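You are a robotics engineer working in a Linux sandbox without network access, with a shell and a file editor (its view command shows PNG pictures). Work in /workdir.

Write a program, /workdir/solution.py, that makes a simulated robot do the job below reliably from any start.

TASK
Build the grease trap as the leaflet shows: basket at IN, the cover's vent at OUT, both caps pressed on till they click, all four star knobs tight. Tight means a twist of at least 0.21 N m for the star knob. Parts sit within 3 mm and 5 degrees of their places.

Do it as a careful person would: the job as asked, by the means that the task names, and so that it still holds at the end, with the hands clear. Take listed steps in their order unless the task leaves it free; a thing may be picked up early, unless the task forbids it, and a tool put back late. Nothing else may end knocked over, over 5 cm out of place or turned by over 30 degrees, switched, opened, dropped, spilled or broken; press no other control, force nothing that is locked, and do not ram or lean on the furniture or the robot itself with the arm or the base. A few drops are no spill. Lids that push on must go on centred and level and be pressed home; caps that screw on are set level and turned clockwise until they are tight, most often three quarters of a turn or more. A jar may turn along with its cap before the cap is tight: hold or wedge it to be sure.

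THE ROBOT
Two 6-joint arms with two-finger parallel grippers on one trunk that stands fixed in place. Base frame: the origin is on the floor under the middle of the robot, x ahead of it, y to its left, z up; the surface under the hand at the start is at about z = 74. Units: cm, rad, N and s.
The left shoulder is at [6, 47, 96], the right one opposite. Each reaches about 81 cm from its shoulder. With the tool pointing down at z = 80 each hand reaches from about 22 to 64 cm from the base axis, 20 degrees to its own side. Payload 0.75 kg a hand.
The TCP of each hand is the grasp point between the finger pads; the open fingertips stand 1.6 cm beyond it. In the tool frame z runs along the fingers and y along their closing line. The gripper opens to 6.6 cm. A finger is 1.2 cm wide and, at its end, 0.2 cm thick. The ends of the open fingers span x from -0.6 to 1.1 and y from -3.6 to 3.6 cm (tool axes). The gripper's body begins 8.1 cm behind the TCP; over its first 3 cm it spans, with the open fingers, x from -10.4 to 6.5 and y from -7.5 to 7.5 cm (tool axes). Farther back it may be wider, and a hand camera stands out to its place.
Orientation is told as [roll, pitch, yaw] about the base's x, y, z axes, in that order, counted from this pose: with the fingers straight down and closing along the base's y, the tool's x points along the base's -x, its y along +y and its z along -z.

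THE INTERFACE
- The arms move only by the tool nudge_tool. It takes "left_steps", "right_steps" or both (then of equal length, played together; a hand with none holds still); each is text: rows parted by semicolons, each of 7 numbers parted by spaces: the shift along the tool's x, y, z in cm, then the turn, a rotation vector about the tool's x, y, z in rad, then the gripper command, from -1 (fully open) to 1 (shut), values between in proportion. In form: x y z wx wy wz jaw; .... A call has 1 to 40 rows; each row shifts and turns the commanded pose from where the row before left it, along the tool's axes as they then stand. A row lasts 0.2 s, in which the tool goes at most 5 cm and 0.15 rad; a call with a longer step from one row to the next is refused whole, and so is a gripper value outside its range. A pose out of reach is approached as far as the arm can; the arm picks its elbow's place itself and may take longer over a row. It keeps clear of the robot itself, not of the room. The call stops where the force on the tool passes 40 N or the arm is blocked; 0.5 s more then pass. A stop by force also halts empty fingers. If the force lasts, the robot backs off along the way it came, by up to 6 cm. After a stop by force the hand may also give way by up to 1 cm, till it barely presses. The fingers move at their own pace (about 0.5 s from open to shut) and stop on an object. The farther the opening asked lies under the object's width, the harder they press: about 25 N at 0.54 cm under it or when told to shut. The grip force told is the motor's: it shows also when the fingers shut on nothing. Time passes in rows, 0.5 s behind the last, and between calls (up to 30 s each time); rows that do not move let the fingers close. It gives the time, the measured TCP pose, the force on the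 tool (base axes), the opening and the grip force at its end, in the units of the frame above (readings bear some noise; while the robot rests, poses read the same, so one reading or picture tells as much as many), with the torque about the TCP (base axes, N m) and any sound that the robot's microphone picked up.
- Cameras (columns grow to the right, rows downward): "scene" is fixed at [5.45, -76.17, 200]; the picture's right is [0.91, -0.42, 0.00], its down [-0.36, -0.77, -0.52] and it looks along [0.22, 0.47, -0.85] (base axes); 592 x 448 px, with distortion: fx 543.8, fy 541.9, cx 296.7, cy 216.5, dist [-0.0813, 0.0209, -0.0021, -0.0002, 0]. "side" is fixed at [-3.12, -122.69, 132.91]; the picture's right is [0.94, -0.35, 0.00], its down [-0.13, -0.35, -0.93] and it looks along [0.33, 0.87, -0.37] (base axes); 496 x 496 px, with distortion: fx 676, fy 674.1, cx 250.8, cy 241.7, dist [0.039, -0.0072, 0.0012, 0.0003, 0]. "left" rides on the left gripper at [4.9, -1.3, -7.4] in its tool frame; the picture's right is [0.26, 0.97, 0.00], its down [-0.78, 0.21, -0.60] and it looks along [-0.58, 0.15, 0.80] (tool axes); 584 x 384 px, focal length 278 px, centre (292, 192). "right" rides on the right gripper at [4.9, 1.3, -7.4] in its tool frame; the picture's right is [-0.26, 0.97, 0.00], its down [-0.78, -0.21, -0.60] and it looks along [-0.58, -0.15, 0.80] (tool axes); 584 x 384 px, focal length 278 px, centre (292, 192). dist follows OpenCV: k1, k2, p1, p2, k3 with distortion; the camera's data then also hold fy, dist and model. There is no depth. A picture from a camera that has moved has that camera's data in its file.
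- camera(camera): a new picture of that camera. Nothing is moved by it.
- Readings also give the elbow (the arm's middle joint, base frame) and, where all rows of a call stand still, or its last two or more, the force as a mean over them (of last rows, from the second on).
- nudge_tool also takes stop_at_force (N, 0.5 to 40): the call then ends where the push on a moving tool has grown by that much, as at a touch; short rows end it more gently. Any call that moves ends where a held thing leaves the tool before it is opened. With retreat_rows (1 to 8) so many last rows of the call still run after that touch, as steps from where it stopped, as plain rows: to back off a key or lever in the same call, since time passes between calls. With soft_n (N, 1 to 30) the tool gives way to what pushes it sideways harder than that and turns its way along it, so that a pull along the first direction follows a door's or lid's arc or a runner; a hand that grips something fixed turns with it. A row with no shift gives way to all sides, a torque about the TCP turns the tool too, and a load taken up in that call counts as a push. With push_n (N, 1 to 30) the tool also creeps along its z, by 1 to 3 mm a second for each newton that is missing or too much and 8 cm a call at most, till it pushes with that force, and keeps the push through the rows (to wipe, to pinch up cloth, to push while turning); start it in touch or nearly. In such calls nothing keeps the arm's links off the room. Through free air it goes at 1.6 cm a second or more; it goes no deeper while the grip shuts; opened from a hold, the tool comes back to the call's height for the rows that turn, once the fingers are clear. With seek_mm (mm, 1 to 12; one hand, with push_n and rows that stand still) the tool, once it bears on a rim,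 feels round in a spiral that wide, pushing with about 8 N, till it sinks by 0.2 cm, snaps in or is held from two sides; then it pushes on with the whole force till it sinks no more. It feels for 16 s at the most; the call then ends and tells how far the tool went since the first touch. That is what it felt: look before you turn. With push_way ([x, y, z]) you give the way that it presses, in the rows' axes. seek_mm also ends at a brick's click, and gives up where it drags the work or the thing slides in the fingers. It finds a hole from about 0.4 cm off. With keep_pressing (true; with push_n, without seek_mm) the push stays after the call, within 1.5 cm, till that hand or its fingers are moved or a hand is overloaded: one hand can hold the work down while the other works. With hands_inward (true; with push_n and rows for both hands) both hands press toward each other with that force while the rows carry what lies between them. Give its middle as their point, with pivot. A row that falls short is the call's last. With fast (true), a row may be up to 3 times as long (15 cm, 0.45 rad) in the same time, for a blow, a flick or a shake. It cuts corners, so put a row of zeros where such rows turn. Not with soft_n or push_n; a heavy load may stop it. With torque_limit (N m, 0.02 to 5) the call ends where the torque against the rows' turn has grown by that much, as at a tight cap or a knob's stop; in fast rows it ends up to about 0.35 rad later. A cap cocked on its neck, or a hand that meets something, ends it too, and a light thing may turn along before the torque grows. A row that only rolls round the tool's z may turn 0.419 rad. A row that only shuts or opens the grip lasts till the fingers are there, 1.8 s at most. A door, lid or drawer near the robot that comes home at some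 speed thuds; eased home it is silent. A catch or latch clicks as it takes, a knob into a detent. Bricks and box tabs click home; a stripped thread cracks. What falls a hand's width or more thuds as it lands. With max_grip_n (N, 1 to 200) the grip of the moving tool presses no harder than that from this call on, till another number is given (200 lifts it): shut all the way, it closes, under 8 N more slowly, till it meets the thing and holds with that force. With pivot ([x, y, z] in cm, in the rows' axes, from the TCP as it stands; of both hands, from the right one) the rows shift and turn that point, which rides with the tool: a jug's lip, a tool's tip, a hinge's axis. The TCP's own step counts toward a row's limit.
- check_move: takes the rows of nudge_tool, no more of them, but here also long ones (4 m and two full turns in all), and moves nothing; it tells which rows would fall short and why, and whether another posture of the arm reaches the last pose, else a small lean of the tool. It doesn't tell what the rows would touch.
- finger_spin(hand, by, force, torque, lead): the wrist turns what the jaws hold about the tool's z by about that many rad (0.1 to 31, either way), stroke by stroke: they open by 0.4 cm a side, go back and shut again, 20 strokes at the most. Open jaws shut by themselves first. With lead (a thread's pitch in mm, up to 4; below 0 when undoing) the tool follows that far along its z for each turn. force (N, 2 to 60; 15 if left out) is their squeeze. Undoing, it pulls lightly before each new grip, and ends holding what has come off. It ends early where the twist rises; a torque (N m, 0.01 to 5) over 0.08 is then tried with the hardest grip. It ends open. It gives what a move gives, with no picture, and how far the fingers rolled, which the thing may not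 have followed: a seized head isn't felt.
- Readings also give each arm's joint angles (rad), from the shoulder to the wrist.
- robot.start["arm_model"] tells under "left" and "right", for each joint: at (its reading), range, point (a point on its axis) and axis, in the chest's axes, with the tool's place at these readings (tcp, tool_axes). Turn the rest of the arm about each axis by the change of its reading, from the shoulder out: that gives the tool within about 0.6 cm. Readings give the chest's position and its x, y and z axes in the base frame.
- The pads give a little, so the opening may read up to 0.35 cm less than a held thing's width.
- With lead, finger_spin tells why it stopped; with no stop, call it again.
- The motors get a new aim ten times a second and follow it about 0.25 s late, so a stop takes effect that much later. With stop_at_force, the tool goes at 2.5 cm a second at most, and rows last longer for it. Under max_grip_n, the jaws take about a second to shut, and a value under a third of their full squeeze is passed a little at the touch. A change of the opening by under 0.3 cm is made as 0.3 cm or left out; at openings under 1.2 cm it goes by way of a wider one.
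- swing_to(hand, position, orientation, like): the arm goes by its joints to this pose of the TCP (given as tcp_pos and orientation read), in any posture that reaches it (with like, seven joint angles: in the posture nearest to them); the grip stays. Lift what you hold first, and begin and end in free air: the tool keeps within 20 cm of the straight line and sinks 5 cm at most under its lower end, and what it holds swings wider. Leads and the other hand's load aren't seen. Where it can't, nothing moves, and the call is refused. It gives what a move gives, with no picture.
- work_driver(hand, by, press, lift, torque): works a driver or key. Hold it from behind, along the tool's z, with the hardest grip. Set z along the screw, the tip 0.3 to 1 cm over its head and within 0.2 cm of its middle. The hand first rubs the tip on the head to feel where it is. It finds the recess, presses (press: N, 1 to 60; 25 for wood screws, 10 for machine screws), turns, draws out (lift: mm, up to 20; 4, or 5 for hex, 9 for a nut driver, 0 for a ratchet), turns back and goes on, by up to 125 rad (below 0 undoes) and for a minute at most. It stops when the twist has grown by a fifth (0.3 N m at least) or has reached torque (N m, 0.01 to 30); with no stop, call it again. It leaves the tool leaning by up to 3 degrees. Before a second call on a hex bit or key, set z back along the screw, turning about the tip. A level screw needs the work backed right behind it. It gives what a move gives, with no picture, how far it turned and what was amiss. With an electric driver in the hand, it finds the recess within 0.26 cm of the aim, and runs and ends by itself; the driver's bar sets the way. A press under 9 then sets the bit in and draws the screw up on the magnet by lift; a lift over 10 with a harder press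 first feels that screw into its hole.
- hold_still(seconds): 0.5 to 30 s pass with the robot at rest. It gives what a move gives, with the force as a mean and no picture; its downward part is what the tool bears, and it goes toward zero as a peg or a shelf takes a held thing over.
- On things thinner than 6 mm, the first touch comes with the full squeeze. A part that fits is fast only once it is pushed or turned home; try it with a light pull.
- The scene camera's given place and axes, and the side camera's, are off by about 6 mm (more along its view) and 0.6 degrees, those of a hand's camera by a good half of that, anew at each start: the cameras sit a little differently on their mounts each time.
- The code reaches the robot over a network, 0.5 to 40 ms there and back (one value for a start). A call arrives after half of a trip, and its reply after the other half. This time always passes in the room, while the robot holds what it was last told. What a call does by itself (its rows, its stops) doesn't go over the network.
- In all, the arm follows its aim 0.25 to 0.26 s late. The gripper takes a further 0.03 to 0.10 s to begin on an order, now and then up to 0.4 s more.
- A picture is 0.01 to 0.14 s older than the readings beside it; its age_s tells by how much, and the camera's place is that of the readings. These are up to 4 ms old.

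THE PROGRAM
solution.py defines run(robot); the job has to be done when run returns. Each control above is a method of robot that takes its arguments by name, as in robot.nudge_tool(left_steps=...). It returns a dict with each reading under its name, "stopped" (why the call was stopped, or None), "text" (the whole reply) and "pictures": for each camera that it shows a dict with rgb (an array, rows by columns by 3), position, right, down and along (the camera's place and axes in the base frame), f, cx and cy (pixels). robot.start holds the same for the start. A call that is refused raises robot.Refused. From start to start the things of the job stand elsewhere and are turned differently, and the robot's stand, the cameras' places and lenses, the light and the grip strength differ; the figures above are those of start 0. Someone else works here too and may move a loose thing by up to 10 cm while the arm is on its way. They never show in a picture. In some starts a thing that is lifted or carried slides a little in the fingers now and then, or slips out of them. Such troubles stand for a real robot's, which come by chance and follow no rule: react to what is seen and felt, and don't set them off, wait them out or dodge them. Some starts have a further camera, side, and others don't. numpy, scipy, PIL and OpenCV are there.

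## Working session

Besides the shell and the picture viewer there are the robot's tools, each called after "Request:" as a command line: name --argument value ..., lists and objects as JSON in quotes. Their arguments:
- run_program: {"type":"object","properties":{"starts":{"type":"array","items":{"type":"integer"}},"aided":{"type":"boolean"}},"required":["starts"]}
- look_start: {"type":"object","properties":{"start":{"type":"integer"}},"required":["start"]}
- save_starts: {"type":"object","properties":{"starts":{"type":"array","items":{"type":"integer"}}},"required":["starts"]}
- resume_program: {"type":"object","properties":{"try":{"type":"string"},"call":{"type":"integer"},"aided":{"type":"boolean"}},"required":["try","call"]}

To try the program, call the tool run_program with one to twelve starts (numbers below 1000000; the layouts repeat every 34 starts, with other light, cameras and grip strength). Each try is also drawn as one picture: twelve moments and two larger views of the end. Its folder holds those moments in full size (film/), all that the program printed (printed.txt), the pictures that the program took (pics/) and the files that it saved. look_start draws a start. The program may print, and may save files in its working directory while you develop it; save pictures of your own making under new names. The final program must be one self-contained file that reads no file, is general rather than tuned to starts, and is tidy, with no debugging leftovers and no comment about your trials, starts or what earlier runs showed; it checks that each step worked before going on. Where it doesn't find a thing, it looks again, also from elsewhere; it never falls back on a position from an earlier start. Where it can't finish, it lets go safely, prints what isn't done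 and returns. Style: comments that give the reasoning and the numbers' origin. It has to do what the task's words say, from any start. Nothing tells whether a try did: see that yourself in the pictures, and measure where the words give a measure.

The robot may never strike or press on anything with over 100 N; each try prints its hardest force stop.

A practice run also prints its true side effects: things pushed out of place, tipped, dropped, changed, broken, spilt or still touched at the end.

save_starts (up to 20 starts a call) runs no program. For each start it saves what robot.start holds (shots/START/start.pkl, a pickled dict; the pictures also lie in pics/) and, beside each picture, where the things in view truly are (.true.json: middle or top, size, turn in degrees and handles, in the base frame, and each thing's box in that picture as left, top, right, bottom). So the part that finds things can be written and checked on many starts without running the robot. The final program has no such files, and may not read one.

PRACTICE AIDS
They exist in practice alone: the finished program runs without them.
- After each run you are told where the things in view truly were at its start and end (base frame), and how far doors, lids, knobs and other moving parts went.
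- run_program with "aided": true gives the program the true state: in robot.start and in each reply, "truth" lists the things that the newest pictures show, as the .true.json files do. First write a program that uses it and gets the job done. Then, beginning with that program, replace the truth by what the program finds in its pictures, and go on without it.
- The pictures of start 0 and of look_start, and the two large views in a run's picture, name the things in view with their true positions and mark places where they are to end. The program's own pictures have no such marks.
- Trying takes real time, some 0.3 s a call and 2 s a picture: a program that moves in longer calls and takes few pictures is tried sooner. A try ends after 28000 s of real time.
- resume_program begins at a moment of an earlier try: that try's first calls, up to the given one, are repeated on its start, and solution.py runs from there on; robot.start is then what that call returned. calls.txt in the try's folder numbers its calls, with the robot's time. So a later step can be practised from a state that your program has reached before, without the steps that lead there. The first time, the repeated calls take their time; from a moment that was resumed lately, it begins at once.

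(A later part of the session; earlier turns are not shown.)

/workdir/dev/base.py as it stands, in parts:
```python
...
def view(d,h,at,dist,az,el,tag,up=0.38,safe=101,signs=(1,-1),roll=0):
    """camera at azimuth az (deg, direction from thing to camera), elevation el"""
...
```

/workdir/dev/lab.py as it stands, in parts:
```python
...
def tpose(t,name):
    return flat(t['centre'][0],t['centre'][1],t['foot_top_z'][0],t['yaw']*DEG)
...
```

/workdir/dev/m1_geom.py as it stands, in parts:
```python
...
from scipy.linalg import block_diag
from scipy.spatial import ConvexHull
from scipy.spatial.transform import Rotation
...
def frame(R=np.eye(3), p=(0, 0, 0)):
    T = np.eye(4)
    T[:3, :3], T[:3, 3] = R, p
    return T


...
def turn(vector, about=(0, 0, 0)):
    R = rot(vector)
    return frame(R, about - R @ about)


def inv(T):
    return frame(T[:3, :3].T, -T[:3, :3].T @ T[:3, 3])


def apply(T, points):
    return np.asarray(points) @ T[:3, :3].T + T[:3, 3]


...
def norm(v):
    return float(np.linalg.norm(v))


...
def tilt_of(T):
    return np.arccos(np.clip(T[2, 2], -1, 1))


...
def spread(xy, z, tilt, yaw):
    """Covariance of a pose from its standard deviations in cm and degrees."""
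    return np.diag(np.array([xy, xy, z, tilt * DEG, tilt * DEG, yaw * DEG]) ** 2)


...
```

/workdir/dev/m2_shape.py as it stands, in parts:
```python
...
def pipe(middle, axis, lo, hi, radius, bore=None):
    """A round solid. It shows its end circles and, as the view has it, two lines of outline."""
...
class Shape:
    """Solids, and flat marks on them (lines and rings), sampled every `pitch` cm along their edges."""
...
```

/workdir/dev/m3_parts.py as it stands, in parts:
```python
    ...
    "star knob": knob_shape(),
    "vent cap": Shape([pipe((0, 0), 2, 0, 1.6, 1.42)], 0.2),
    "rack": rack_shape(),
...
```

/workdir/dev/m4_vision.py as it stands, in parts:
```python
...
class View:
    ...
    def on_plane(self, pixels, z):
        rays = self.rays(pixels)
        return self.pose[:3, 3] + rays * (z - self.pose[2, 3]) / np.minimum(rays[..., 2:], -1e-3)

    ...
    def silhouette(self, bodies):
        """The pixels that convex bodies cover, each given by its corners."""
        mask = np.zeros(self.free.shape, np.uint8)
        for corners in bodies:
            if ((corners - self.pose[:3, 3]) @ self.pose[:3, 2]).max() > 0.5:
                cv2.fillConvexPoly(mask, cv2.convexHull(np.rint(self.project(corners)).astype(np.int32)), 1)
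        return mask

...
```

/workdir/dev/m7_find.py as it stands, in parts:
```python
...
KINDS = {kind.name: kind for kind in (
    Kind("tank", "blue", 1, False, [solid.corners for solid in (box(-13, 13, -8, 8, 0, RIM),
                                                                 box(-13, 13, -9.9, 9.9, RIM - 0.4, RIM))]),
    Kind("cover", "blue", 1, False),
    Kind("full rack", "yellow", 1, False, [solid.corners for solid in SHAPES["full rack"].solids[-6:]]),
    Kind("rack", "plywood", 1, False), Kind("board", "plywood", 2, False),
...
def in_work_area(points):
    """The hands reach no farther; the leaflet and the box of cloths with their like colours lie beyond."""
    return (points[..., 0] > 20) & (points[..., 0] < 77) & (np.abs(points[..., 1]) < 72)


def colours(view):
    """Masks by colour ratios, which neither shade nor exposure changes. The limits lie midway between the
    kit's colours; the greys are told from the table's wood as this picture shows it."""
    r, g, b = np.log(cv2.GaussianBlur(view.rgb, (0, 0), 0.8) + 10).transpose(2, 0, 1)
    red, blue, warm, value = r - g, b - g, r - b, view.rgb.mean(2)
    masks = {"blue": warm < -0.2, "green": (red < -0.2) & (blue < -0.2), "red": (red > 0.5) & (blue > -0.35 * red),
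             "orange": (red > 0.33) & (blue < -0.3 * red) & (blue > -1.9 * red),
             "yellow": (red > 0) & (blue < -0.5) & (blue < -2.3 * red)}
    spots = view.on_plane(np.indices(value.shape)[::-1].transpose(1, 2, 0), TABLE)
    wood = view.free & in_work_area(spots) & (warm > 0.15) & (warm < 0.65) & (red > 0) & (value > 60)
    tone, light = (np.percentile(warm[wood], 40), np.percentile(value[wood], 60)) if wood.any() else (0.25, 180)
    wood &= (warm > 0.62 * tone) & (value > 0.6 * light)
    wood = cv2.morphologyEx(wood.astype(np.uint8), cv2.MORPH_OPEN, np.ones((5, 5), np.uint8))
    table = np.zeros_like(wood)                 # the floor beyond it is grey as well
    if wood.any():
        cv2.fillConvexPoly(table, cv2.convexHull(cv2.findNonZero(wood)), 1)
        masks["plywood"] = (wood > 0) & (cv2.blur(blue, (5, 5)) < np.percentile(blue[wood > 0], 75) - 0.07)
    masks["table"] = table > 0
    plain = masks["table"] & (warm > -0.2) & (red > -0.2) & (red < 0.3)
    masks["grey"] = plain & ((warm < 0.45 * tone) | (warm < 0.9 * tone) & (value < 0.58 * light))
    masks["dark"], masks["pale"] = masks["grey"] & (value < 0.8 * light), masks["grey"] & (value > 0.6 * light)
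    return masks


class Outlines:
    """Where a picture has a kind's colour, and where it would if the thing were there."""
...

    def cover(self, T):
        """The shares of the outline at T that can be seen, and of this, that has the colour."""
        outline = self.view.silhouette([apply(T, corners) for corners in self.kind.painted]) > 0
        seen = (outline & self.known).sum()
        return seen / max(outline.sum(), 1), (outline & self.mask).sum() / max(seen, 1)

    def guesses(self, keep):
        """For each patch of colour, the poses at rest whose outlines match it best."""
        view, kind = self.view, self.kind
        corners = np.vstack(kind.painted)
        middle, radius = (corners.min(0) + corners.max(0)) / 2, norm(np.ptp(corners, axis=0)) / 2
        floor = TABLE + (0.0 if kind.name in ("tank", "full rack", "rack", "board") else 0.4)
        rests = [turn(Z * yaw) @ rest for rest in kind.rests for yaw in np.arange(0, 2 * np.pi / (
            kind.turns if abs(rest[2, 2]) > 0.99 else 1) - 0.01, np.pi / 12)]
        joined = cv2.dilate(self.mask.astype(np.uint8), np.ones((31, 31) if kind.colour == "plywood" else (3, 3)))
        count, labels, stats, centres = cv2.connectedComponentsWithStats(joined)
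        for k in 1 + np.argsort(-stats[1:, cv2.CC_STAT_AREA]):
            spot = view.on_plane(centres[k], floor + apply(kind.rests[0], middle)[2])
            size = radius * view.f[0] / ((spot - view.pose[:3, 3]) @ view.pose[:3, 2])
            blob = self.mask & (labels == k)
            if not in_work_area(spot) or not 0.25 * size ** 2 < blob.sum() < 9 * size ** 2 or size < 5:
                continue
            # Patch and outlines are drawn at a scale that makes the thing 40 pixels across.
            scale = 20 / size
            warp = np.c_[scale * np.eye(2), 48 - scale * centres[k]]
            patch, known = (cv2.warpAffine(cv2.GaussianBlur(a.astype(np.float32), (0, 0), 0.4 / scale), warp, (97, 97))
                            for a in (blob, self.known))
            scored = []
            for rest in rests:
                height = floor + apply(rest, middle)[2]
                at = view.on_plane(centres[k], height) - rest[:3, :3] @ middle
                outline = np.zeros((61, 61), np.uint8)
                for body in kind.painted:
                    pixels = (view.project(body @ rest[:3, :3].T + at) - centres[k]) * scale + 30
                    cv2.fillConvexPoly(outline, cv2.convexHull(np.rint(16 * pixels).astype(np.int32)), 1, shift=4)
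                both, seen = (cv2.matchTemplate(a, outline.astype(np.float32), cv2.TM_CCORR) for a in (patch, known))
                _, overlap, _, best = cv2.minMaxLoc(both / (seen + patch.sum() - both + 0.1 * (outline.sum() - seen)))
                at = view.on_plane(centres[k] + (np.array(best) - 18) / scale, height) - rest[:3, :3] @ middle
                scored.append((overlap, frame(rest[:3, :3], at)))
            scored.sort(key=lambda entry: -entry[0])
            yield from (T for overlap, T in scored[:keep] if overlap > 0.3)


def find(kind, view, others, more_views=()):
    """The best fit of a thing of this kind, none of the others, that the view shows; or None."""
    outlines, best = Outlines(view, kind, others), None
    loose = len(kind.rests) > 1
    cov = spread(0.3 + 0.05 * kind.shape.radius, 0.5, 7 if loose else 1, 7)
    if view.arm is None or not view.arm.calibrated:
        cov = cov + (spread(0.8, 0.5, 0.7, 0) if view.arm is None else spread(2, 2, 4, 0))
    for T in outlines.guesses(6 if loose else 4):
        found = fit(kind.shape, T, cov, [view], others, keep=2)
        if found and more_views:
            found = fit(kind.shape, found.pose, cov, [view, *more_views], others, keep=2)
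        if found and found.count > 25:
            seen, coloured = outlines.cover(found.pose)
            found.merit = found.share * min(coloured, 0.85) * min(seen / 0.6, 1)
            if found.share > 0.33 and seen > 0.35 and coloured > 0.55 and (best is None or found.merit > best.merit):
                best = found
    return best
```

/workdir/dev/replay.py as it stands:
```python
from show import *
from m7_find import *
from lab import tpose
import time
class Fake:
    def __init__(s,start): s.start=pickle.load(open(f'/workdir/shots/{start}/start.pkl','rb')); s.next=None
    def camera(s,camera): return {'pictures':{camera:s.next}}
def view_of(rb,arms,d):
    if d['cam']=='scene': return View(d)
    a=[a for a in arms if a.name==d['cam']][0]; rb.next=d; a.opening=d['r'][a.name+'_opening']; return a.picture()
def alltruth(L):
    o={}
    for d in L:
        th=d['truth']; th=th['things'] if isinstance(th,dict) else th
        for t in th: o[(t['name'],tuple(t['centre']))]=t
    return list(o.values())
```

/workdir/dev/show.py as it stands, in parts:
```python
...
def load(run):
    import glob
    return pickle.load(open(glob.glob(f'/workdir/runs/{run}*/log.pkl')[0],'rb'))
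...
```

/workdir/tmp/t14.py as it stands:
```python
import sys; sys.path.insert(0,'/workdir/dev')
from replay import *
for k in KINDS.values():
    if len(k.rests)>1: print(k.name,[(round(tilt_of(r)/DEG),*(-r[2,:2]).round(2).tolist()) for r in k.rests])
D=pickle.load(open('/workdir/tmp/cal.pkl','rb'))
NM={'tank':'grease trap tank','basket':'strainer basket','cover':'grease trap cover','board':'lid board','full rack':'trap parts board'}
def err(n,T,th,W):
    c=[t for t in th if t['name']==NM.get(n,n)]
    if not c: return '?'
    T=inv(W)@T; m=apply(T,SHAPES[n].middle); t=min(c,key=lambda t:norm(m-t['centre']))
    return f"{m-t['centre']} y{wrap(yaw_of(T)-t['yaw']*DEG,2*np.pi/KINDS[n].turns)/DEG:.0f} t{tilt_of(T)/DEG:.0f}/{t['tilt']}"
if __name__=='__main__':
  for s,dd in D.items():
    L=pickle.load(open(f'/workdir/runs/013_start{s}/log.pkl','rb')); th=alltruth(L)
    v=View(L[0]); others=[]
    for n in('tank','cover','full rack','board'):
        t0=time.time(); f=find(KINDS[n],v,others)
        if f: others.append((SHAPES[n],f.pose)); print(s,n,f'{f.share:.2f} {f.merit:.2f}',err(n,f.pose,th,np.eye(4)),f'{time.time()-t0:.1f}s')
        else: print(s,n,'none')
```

View /workdir/tmp/a.png

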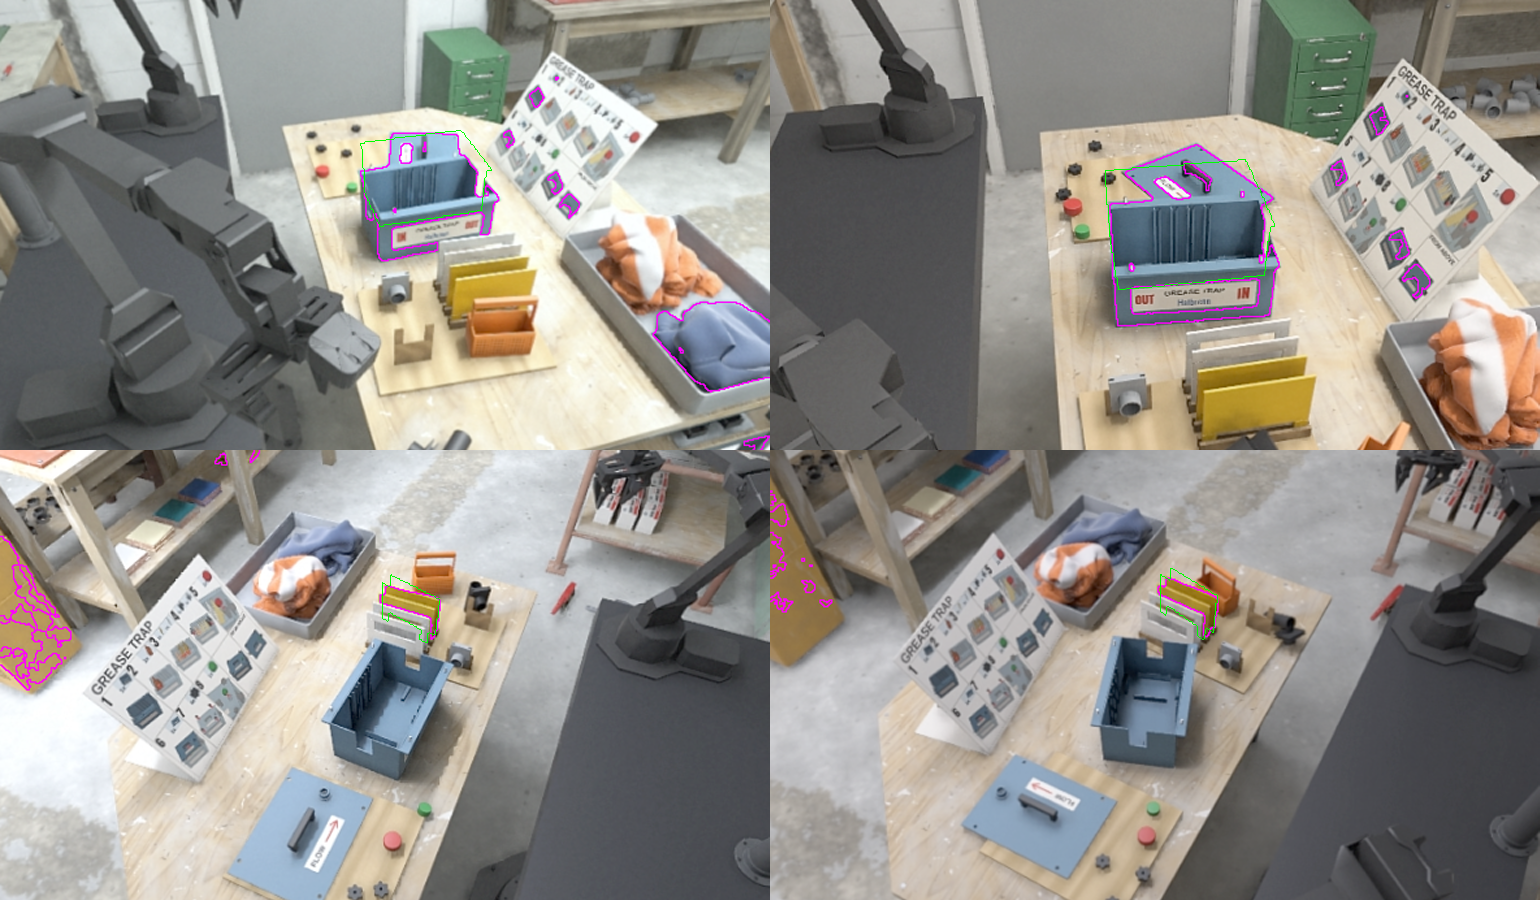

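```bash
cd /workdir; export OMP_NUM_THREADS=1 OPENBLAS_NUM_THREADS=1; python - <<'E'
s=open('/workdir/dev/m7_find.py').read()
s=s.replace("""                _, overlap, _, best = cv2.minMaxLoc(both / (seen + patch.sum() - both + 0.1 * (outline.sum() - seen)))
                at = view.on_plane(centres[k] + (np.array(best) - 18) / scale, height) - rest[:3, :3] @ middle
                scored.append((overlap, frame(rest[:3, :3], at)))
""","""                overlaps = both / (seen + patch.sum() - both + 0.1 * (outline.sum() - seen))
                for _ in range(4 if blob.sum() > 1.15 * outline.sum() / scale ** 2 else 1):     # two things as one patch
                    _, overlap, _, best = cv2.minMaxLoc(overlaps)
                    cv2.circle(overlaps, best, 4, 0, -1)
                    at = view.on_plane(centres[k] + (np.array(best) - 18) / scale, height) - rest[:3, :3] @ middle
                    scored.append((overlap, frame(rest[:3, :3], at)))
""")
s=s.replace("""    masks = {"blue": warm < -0.2, "green": (red < -0.2) & (blue < -0.2), "red": (red > 0.5) & (blue > -0.35 * red),
""","""    masks = {"blue": binary_fill_holes(warm < -0.2),            # tank and cover bear white labels
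             "green": (red < -0.2) & (blue < -0.2), "red": (red > 0.5) & (blue > -0.35 * red),
""")
s=s.replace("outlines.guesses(6 if loose else 4)","outlines.guesses(10)").replace("coloured > 0.55","coloured > 0.42")
open('/workdir/dev/m7_find.py','w').write(s)
s=open('/workdir/dev/m1_geom.py').read()
s=s.replace("from scipy.spatial import ConvexHull","from scipy.ndimage import binary_fill_holes\nfrom scipy.spatial import ConvexHull")
open('/workdir/dev/m1_geom.py','w').write(s)
E
python tmp/t14.py | tail -32 | awk '{printf "%s | ", $0} NR%2==0{print ""}'
cat > tmp/t16.py <<'E'
import sys; sys.path.insert(0,'/workdir/tmp')
from t14 import *
for s,dd in D.items():
    if len(sys.argv)>1 and str(s) not in sys.argv: continue
    L=pickle.load(open(f'/workdir/runs/013_start{s}/log.pkl','rb')); th=alltruth(L); rb=Fake(s); arms=[Arm(rb,h) for h in('left','right')]
    for a,c in zip(arms,dd['cal']): a.offsets,a.mount=c; a.calibrated=True
    W=dd['poses'][0]@inv(dd['things'][0][1]); W[2,3]-=0.1
    V=[view_of(rb,arms,d) for d in L]; others=[(SHAPES[t[0]],T) for t,T in zip(dd['things'],dd['poses'])]
    t=[t for t in th if t['name']=='inlet pipe'][0]; others.append((SHAPES['inlet pipe'],W@tpose(t,'')))
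    for names,ks in((['basket','outlet tee'],range(15,19)),(['rodding cap','vent cap']+['star knob']*5,range(6,10))):
        for n in names:
            t0=time.time(); F=[(find(KINDS[n],V[k],others,[V[j] for j in ks if j!=k]),k) for k in ks]; F=[f for f in F if f[0]]
            if not F: print(s,n,'none'); continue
            f,k=max(F,key=lambda f:f[0].merit); others.append((SHAPES[n],f.pose))
            print(s,n,k,len(F),f'{f.share:.2f} {f.merit:.2f}',err(n,f.pose,th,W),f'{time.time()-t0:.1f}s')
E
python tmp/t16.py | awk '{printf "%s | ", $0} NR%2==0{print ""}'
```

```text
0 tank 0.56 0.47 [-0.43 -0.66 -0.61] y-0 t0/0 0.7s | 0 cover 0.65 0.55 [-0.6  -1.28  0.09] y-0 t0/0 0.3s | 
0 full rack 0.56 0.47 [-0.47 -0.79  0.74] y-0 t1/0 0.5s | 0 board 0.72 0.31 [-0.08 -0.03 -1.63] y0 t1/0 0.2s | 
8 tank 0.56 0.48 [-0.27  0.17 -0.07] y-0 t1/0 0.7s | 8 cover 0.65 0.55 [-0.27 -0.1   0.05] y-1 t1/0 0.3s | 
8 full rack 0.47 0.40 [-0.55  0.21  0.9 ] y-0 t1/0 0.5s | 8 board 0.58 0.34 [-0.54 -0.88  0.24] y-2 t2/0 0.1s | 
11 tank none | 11 cover 0.34 0.29 [ -6.37 -14.92   0.31] y110 t2/0 0.2s | 
11 full rack 0.55 0.41 [0.39 0.67 1.29] y-0 t1/0 0.5s | 11 board 0.38 0.19 [0.21 0.39 0.65] y-1 t1/0 0.1s | 
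12 tank 0.51 0.43 [-0.2   0.28  0.38] y0 t0/0 1.3s | 12 cover 0.64 0.54 [-0.2  0.4  0.4] y-0 t0/0 0.3s | 
12 full rack 0.64 0.32 [-0.2  -0.21  1.42] y-0 t1/0 0.5s | 12 board 0.64 0.31 [-0.09  0.41 -0.76] y0 t2/0 0.1s | 
14 tank 0.53 0.45 [ 0.21  1.57 -0.5 ] y-0 t1/0 0.6s | 14 cover 0.64 0.55 [ 0.03  1.57 -0.2 ] y-0 t1/0 0.3s | 
14 full rack 0.58 0.49 [0.02 1.36 0.76] y0 t0/0 0.4s | 14 board 0.47 0.24 [ 0.26  1.6  -0.25] y-1 t0/0 0.1s | 
21 tank 0.62 0.52 [ 0.73 -1.27 -0.25] y0 t1/0 0.7s | 21 cover 0.73 0.62 [ 0.68 -1.05 -0.69] y-0 t1/0 0.3s | 
21 full rack 0.64 0.54 [ 0.91 -1.12  1.05] y1 t1/0 0.5s | 21 board none | 
27 tank 0.46 0.39 [-0.31  0.31 -0.28] y-1 t0/0 1.2s | 27 cover 0.59 0.50 [-0.18  0.42 -0.06] y-0 t0/0 0.3s | 
27 full rack 0.55 0.29 [-0.37 -0.08  0.73] y-1 t0/0 0.4s | 27 board 0.58 0.44 [-0.05  0.26 -0.45] y-0 t0/0 0.1s | 
31 tank 0.41 0.35 [-0.68 -1.35  0.28] y-1 t0/0 1.2s | 31 cover 0.59 0.50 [-0.45 -1.33  0.02] y-0 t2/0 0.3s | 
31 full rack 0.52 0.35 [-0.93 -1.55  1.86] y-1 t1/0 0.5s | 31 board 0.53 0.45 [-0.44 -1.3   0.11] y-0 t0/0 0.1s | 
basket [(90, 1.0, -0.0), (0, -0.0, -0.0), (90, -0.0, -1.0), (180, -0.0, -0.0)] | weir plate [(90, 1.0, -0.0), (0, -0.0, -0.0), (180, -0.0, -0.0), (90, -0.0, 1.0)] | 
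scum plate [(90, 1.0, -0.0), (180, -0.0, -0.0), (0, -0.0, -0.0), (90, -0.0, 1.0)] | inlet pipe [(90, -0.44, 0.9), (90, 0.44, 0.9), (90, -0.0, 1.0), (90, -1.0, -0.0), (133, -0.73, -0.0), (114, -0.82, 0.4), (114, 0.82, 0.4), (26, -0.44, -0.0), (0, -0.0, -0.0), (61, -0.72, 0.49), (61, 0.72, 0.49), (180, -0.0, -0.0)] | 
outlet tee [(90, -0.33, -0.94), (90, -0.33, 0.94), (90, -0.97, -0.26), (90, -0.97, 0.26), (58, 0.71, -0.46), (58, 0.71, 0.46), (54, 0.79, -0.21), (54, 0.79, 0.21), (90, 1.0, -0.0), (157, -0.39, -0.0), (125, 0.81, -0.15), (125, 0.81, 0.15), (0, -0.0, -0.0)] | star knob [(180, -0.0, -0.0), (0, -0.0, -0.0), (39, 0.45, 0.45), (39, 0.16, 0.61), (90, 0.87, 0.5), (90, 0.5, 0.87)] | 
rodding cap [(180, -0.0, -0.0), (0, -0.0, -0.0), (90, 0.71, -0.71), (54, 0.57, -0.57)] | vent cap [(0, -0.0, -0.0), (180, -0.0, -0.0), (90, -0.26, -0.97)] | 
0 basket 17 4 0.62 0.53 [ 0.32  0.12 -0.26] y0 t8/8 3.5s | 0 outlet tee 18 3 0.66 0.56 [ 0.32 -0.1  -0.28] y-0 t61/61 2.9s | 
0 rodding cap 6 1 0.87 0.74 [ 0.03 -0.34 -0.89] y4 t6/0 0.3s | 0 vent cap 6 1 0.82 0.70 [-0.05 -0.28 -0.67] y11 t2/0 0.2s | 
0 star knob 6 2 0.59 0.50 [-0.18 -0.07 -0.  ] y1 t3/0 5.9s | 0 star knob 6 2 0.51 0.43 [-0.22 -0.13 -0.12] y0 t1/0 4.8s | 
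0 star knob 9 2 0.50 0.43 [-0.35 -0.16  0.07] y1 t12/12 4.0s | 0 star knob 9 1 0.44 0.37 [-0.18 -0.11  0.37] y2 t41/41 2.9s | 
0 star knob none | 8 basket 17 2 0.65 0.56 [-0.07 -0.04  0.05] y-1 t6/6 1.8s | 
8 outlet tee 18 2 0.65 0.55 [-0.21  0.03  0.08] y-0 t61/60 3.3s | 8 rodding cap 7 2 0.89 0.75 [-0.06 -0.15 -0.2 ] y-15 t3/0 0.7s | 
8 vent cap 7 2 0.80 0.67 [-0.02 -0.16 -0.16] y-1 t1/0 0.4s | 8 star knob 7 4 0.59 0.50 [-0.01 -0.04 -0.02] y1 t2/0 8.1s | 
8 star knob 9 4 0.59 0.50 [ 0.08 -0.18 -0.07] y-0 t9/0 6.4s | 8 star knob 7 4 0.58 0.49 [ 0.01 -0.05 -0.08] y-1 t3/0 5.7s | 
8 star knob 9 3 0.56 0.48 [-0.03 -0.1  -0.1 ] y-0 t1/0 3.2s | 8 star knob none | 
11 basket 16 2 0.62 0.49 [ 0.36 -0.09 -0.21] y0 t0/0 1.6s | 11 outlet tee 17 2 0.72 0.61 [ 0.38 -0.15 -0.12] y0 t89/90 2.6s | 
11 rodding cap 6 1 0.46 0.22 [-0.01  0.18  0.98] y14 t70/0 0.5s | 11 vent cap 7 2 0.47 0.40 [-0.06 -0.04 -0.1 ] y-8 t105/0 0.6s | 
11 star knob 7 4 0.55 0.47 [-0.09  0.   -0.22] y2 t2/0 7.8s | 11 star knob 9 4 0.52 0.44 [-0.14 -0.1  -0.28] y-0 t3/0 5.6s | 
11 star knob 8 4 0.49 0.42 [-0.19 -0.05 -0.15] y-1 t2/0 3.6s | 11 star knob 6 2 0.54 0.41 [-0.08 -0.07 -0.25] y-0 t4/0 1.5s | 
11 star knob none | 12 basket 15 4 0.65 0.55 [-0.47 -0.06 -0.12] y-1 t4/5 3.8s | 
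12 outlet tee 16 3 0.64 0.54 [-0.49  0.12  0.01] y-0 t5/5 8.4s | 12 rodding cap 6 1 0.42 0.25 [ 0.42 -0.44 -0.38] y14 t42/0 0.4s | 
12 vent cap 6 1 0.50 0.42 [-0.08  0.17  0.17] y4 t89/22 0.5s | 12 star knob 7 4 0.56 0.47 [ 0.23 -0.04  0.  ] y-1 t4/0 8.4s | 
12 star knob 6 4 0.58 0.45 [0.15 0.02 0.05] y-1 t0/0 6.7s | 12 star knob 8 4 0.52 0.44 [ 0.24 -0.03 -0.03] y-0 t3/0 5.5s | 
12 star knob 7 3 0.51 0.43 [ 0.24 -0.03 -0.01] y-1 t1/0 2.3s | 12 star knob none | 
14 basket 17 2 0.67 0.54 [ 0.13 -0.08 -0.35] y-0 t0/0 1.5s | 14 outlet tee 15 4 0.77 0.65 [ 0.1  -0.05 -0.2 ] y1 t58/58 6.6s | 
14 rodding cap 6 1 0.57 0.49 [ 0.11 -0.27 -0.8 ] y-7 t44/0 0.4s | 14 vent cap 6 1 0.78 0.66 [ 0.04 -0.16 -0.66] y13 t179/0 0.2s | 
14 star knob 6 2 0.66 0.56 [-0.05  0.07  0.15] y-0 t10/0 4.2s | 14 star knob 9 2 0.60 0.44 [-0.17 -0.03  0.01] y0 t1/0 3.8s | 
14 star knob 6 2 0.59 0.43 [-0.18 -0.03  0.05] y-0 t4/0 2.7s | 14 star knob 6 2 0.42 0.36 [-0.17 -0.07 -0.01] y0 t35/34 1.6s | 
14 star knob none | 21 basket 17 1 0.69 0.59 [ 0.05  0.07 -0.1 ] y1 t11/12 1.2s | 
21 outlet tee 17 4 0.75 0.64 [ 0.07  0.06 -0.01] y-1 t54/54 5.1s | 21 rodding cap 6 1 0.85 0.72 [ 0.2  -0.23 -1.02] y1 t7/0 0.4s | 
21 vent cap 6 1 0.79 0.67 [ 0.12 -0.23 -0.89] y-12 t177/0 0.2s | 21 star knob 9 3 0.62 0.52 [-0.11  0.08 -0.1 ] y-0 t2/0 5.1s | 
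21 star knob 6 2 0.57 0.48 [-0.16  0.01  0.7 ] y-0 t9/11 3.4s | 21 star knob 6 2 0.59 0.47 [-0.1   0.   -0.02] y-0 t1/0 3.0s | 
21 star knob 9 2 0.56 0.42 [-0.11  0.05  0.  ] y-0 t3/0 2.2s | 21 star knob none | 
27 basket 17 2 0.43 0.37 [-0.01 -0.01  0.1 ] y-0 t2/0 1.5s | 27 outlet tee 16 3 0.59 0.50 [-0.01 -0.12 -0.17] y0 t61/60 3.3s | 
27 rodding cap 6 2 0.59 0.50 [-0.27 -0.47  0.35] y-1 t45/0 0.7s | 27 vent cap 7 2 0.75 0.63 [-0.14 -0.26 -0.22] y1 t2/0 0.4s | 
27 star knob 9 4 0.57 0.48 [-0.49 -0.34  0.04] y0 t3/0 7.0s | 27 star knob 7 4 0.55 0.46 [-0.36 -0.21  0.05] y0 t2/0 5.3s | 
27 star knob 9 4 0.54 0.46 [-0.41 -0.29 -0.01] y0 t1/0 3.2s | 27 star knob 6 3 0.54 0.46 [-0.37 -0.34  0.04] y1 t4/0 1.6s | 
27 star knob 7 1 0.41 0.22 [  4.76 -24.05  -0.4 ] y-26 t117/0 0.6s | 31 basket 16 2 0.49 0.42 [ 0.47  0.24 -0.29] y0 t6/6 1.2s | 
31 outlet tee 16 4 0.52 0.44 [ 0.35 -0.01 -0.03] y0 t89/90 6.7s | 31 rodding cap 6 1 0.79 0.67 [ 0.28 -0.35 -0.88] y-15 t13/0 0.3s | 
31 vent cap 6 1 0.37 0.30 [-0.15 -0.09  0.33] y-2 t90/0 0.5s | 31 star knob 8 4 0.55 0.47 [-0.46 -0.01 -0.05] y1 t0/0 7.4s | 
31 star knob 6 4 0.54 0.46 [-0.34 -0.21 -0.16] y1 t6/0 4.9s | 31 star knob 7 4 0.53 0.45 [-0.37 -0.09 -0.15] y0 t0/0 4.2s | 
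31 star knob 9 1 0.49 0.39 [-0.46 -0.09 -0.19] y-11 t42/42 1.7s | 31 star knob none | 
```

```bash
cd /workdir; for d in runs/013_* runs/012_*; do stat -c '%n %w' $d | cut -c1-40; stat -c '   %y' $d/log.pkl $d/film.png 2>/dev/null | cut -c14-24 | tr '\n' ' '; echo; done; head -12 runs/012_start16/calls.txt | cut -c1-200; ls runs/012_start16
```

```text
runs/013_start0 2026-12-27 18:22:17.8160
 18:23:13.4  00:00:00.0 
runs/013_start11 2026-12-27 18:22:18.228
 18:23:14.4  00:00:00.0 
runs/013_start12 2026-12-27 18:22:35.540
 18:23:28.1  00:00:00.0 
runs/013_start14 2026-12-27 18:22:38.200
 18:23:41.6  00:00:00.0 
runs/013_start21 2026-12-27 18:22:16.676
 18:23:14.3  00:00:00.0 
runs/013_start27 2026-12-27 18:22:18.648
 18:23:09.6  00:00:00.0 
runs/013_start31 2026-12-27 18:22:37.044
 18:23:28.5  00:00:00.0 
runs/013_start8 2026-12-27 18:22:36.8200
 18:23:30.1  00:00:00.0 
runs/012_start16 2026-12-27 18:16:36.908
 00:00:00.0 
1 2.0 s nudge_tool
2 4.8 s nudge_tool
3 4.8 s camera
4 7.6 s nudge_tool
5 9.3 s nudge_tool
6 10.8 s hold_still
7 12.2 s nudge_tool
8 12.2 s camera
9 13.9 s nudge_tool
10 14.0 s camera
11 16.1 s nudge_tool
12 16.2 s camera
calls.txt
film
film.png
out.txt
pics
printed.txt
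solution.py
```

```bash
cd /workdir; export OMP_NUM_THREADS=1 OPENBLAS_NUM_THREADS=1; python - <<'E'
s=open('/workdir/dev/m7_find.py').read()
a=s.index('    def cover(self, T):'); b=s.index('    def guesses(')
s=s[:a]+'''    def match(self, T):
        """The share of the outline at T that can be seen, and how well this and the colour cover each other."""
        outline = self.view.silhouette([apply(T, corners) for corners in self.kind.painted])
        rim = 2 * int(0.2 * np.sqrt(outline.sum())) + 1
        around = cv2.dilate(outline, np.ones((rim, rim), np.uint8)) > 0
        seen = self.known & (outline > 0)
        return seen.sum() / max(outline.sum(), 1), (seen & self.mask).sum() / max((seen | around & self.mask).sum(), 1)

'''+s[b:]
s=s.replace("def guesses(self, keep):","def guesses(self, near=None):")
s=s.replace("""        rests = [turn(Z * yaw) @ rest for rest in kind.rests for yaw in np.arange(0, 2 * np.pi / (
            kind.turns if abs(rest[2, 2]) > 0.99 else 1) - 0.01, np.pi / 12)]
""","""        rests = [(n, turn(Z * yaw) @ rest) for n, rest in enumerate(kind.rests)
                 for yaw in np.arange(0, 2 * np.pi / (kind.turns if abs(rest[2, 2]) > 0.99 else 1) - 0.01, np.pi / 12)]
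""")
s=s.replace("""            if not in_work_area(spot) or not 0.25 * size ** 2 < blob.sum() < 9 * size ** 2 or size < 5:
                continue
""","""            if (not in_work_area(spot) or not 0.25 * size ** 2 < blob.sum() < 9 * size ** 2 or size < 5
                    or near is not None and norm(spot[:2] - near[:2]) > radius + 2):
                continue
""")
s=s.replace("            for rest in rests:\n","            for n, rest in rests:\n").replace("scored.append((overlap, frame(rest[:3, :3], at)))","scored.append((overlap, n, frame(rest[:3, :3], at)))")
s=s.replace("""            yield from (T for overlap, T in scored[:keep] if overlap > 0.3)
""","""            room = [10] if len(kind.rests) == 1 else [2] * len(kind.rests)
            for overlap, n, T in scored:
                if room[n] and overlap > max(0.3, 0.78 * scored[0][0]):
                    room[n] -= 1
                    yield T
""")
a=s.index('def find(kind')
s=s[:a]+'''def find(kind, views, others, near=None, hint=None):
    """The best fit of a thing of this kind, none of the others, that the first view shows; or None.
    `near` limits the search to that place, and `hint` is a pose to try besides those at rest."""
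    view, best = views[0], None
    outlines = Outlines(view, kind, others)
    cov = spread(0.3 + 0.05 * kind.shape.radius, 0.4, 7 if len(kind.rests) > 1 else 1, 7)
    if view.arm is None:
        cov = cov + spread(0.8, 0.5, 0.7, 0)
    elif not view.arm.calibrated:
        cov = cov + spread(2, 2, 4, 0)
    for T in [*([] if hint is None else [hint]), *outlines.guesses(near)]:
        found = fit(kind.shape, T, cov, views, others, keep=2)
        if found and found.count > 25:
            seen, overlap = outlines.match(found.pose)
            # A small round part looks much the same from all sides; it is more likely to stand than to lie.
            found.merit = found.share * overlap ** 0.5 * min(seen / 0.6, 1) * (1 if tilt_of(found.pose) < 0.5 else 0.87)
            if found.share > 0.35 and seen > 0.35 and overlap > 0.35 and (best is None or found.merit > best.merit):
                best = found
    return best
'''
open('/workdir/dev/m7_find.py','w').write(s)
s=open('/workdir/dev/m3_parts.py').read()
s=s.replace('"vent cap": Shape([pipe((0, 0), 2, 0, 1.6, 1.42)], 0.2)','"vent cap": Shape([pipe((0, 0), 2, 0, 1.6, 1.42)], 0.2, rings=[(0 * Z, 2, 1.05)])')
open('/workdir/dev/m3_parts.py','w').write(s)
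E
sed -i 's/find(KINDS\[n\],v,others)/find(KINDS[n],[v],others)/; s/^for k in KINDS.values():/for k in []:/' tmp/t14.py; sed -i 's/find(KINDS\[n\],V\[k\],others,\[V\[j\] for j in ks if j!=k\])/find(KINDS[n],[V[k]],others)/' tmp/t16.py; python tmp/t16.py | grep -v "basket\|tee" | awk '{printf "%s | ", $0} NR%2==0{print ""}'
```

```text
0 rodding cap 6 1 0.85 0.80 [ 0.   -0.28 -0.68] y-11 t4/0 0.2s | 0 vent cap 6 1 0.82 0.77 [-0.05 -0.27 -0.61] y11 t2/0 0.1s | 
0 star knob 6 2 0.66 0.61 [-0.08 -0.01 -0.42] y-0 t6/0 3.4s | 0 star knob 6 2 0.61 0.56 [-0.21 -0.09 -0.22] y-1 t3/0 2.8s | 
0 star knob 9 2 0.49 0.44 [-0.33 -0.01  0.17] y0 t3/12 2.2s | 0 star knob 9 1 0.44 0.35 [-0.21 -0.13  0.27] y3 t41/41 1.6s | 
0 star knob none | 8 rodding cap 7 2 0.90 0.86 [-0.01 -0.31 -0.66] y-15 t2/0 0.4s | 
8 vent cap 6 2 0.81 0.72 [ 0.18 -0.39 -0.7 ] y14 t2/0 0.2s | 8 star knob 7 4 0.72 0.67 [ 0.21  0.21 -0.28] y-2 t23/0 4.6s | 
8 star knob 7 4 0.70 0.67 [ 0.17 -0.15 -0.47] y0 t9/0 3.4s | 8 star knob 8 4 0.71 0.67 [ 0.06 -0.1   0.18] y0 t6/0 2.4s | 
8 star knob 6 3 0.66 0.60 [ 0.18 -0.08 -0.53] y1 t5/0 1.4s | 8 star knob 7 1 0.35 0.20 [ -0.26 -21.93  -0.78] y3 t54/0 0.7s | 
11 rodding cap 6 1 0.75 0.53 [ 0.06 -0.12 -0.48] y6 t3/0 0.2s | 11 vent cap 7 2 0.83 0.76 [-0.   -0.25 -0.52] y-13 t1/0 0.2s | 
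11 star knob 8 4 0.74 0.69 [-0.02 -0.07  0.19] y-1 t9/0 3.7s | 11 star knob 7 4 0.72 0.66 [-0.   -0.07 -0.33] y1 t8/0 2.7s | 
11 star knob 6 4 0.66 0.58 [-0.04 -0.06 -0.42] y-1 t4/0 1.9s | 11 star knob 8 3 0.55 0.50 [-0.19 -0.08  0.24] y-1 t3/0 1.2s | 
11 star knob none | 12 rodding cap 6 1 0.82 0.63 [ 0.25 -0.09 -0.49] y7 t3/0 0.3s | 
12 vent cap 6 1 0.67 0.61 [ 0.09 -0.24 -0.54] y6 t16/22 0.3s | 12 star knob 7 4 0.77 0.73 [ 0.28 -0.04 -0.21] y-1 t4/0 4.9s | 
12 star knob 7 4 0.70 0.66 [ 0.27  0.   -0.24] y-1 t1/0 3.7s | 12 star knob 8 4 0.61 0.58 [ 0.29 -0.01  0.35] y-1 t2/0 2.9s | 
12 star knob 6 2 0.58 0.53 [ 0.43 -0.03 -0.59] y-3 t8/0 1.3s | 12 star knob none | 
14 rodding cap 6 1 0.79 0.73 [ 0.21 -0.06 -0.63] y1 t7/0 0.3s | 14 vent cap 6 1 0.78 0.73 [ 0.04 -0.14 -0.55] y-2 t2/0 0.1s | 
14 star knob 6 2 0.65 0.58 [-0.03  0.03 -0.28] y-2 t4/0 3.0s | 14 star knob 6 2 0.60 0.55 [-0.07  0.   -0.23] y-0 t3/0 2.2s | 
14 star knob 9 2 0.60 0.52 [-0.14 -0.1  -0.26] y-0 t1/0 1.9s | 14 star knob 6 2 0.40 0.35 [-0.72  0.02 -0.03] y4 t12/34 1.2s | 
14 star knob none | 21 rodding cap 6 1 0.82 0.77 [ 0.17 -0.19 -0.75] y1 t6/0 0.3s | 
21 vent cap 6 1 0.74 0.68 [ 0.13 -0.19 -0.76] y-12 t3/0 0.1s | 21 star knob 8 3 0.74 0.69 [0.07 0.01 0.68] y0 t4/0 3.8s | 
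21 star knob 6 2 0.74 0.67 [-0.04  0.06 -0.3 ] y-0 t1/0 2.8s | 21 star knob 6 2 0.66 0.57 [ 0.05  0.07 -0.41] y-1 t2/0 2.1s | 
21 star knob 6 1 0.53 0.48 [-0.22 -0.    0.29] y0 t3/11 1.3s | 21 star knob none | 
27 rodding cap 6 2 0.85 0.79 [-0.16 -0.25 -0.42] y-14 t3/0 0.5s | 27 vent cap 6 1 0.76 0.68 [-0.03 -0.3  -0.52] y-14 t1/0 0.2s | 
27 star knob 8 4 0.71 0.69 [-0.38 -0.43  0.5 ] y1 t5/0 4.7s | 27 star knob 7 4 0.72 0.69 [-0.17  0.11 -0.22] y-1 t21/0 3.8s | 
27 star knob 8 3 0.79 0.68 [-0.5  -0.25 -0.48] y-0 t8/0 2.2s | 27 star knob 6 2 0.62 0.57 [-0.29 -0.23 -0.35] y2 t1/0 1.2s | 
27 star knob none | 31 rodding cap 6 1 0.73 0.68 [ 0.09 -0.25 -0.52] y0 t7/0 0.3s | 
31 vent cap 6 1 0.79 0.69 [-0.08 -0.29 -0.4 ] y-14 t1/0 0.3s | 31 star knob 8 4 0.81 0.71 [-0.39 -0.07 -0.26] y-0 t7/0 4.7s | 
31 star knob 8 4 0.65 0.61 [-0.46 -0.03  0.61] y1 t1/0 3.2s | 31 star knob 6 2 0.67 0.61 [-0.19 -0.07  0.13] y-2 t23/0 1.9s | 
31 star knob 6 2 0.48 0.43 [-0.82 -0.23  0.34] y3 t13/42 1.1s | 31 star knob none | 
```

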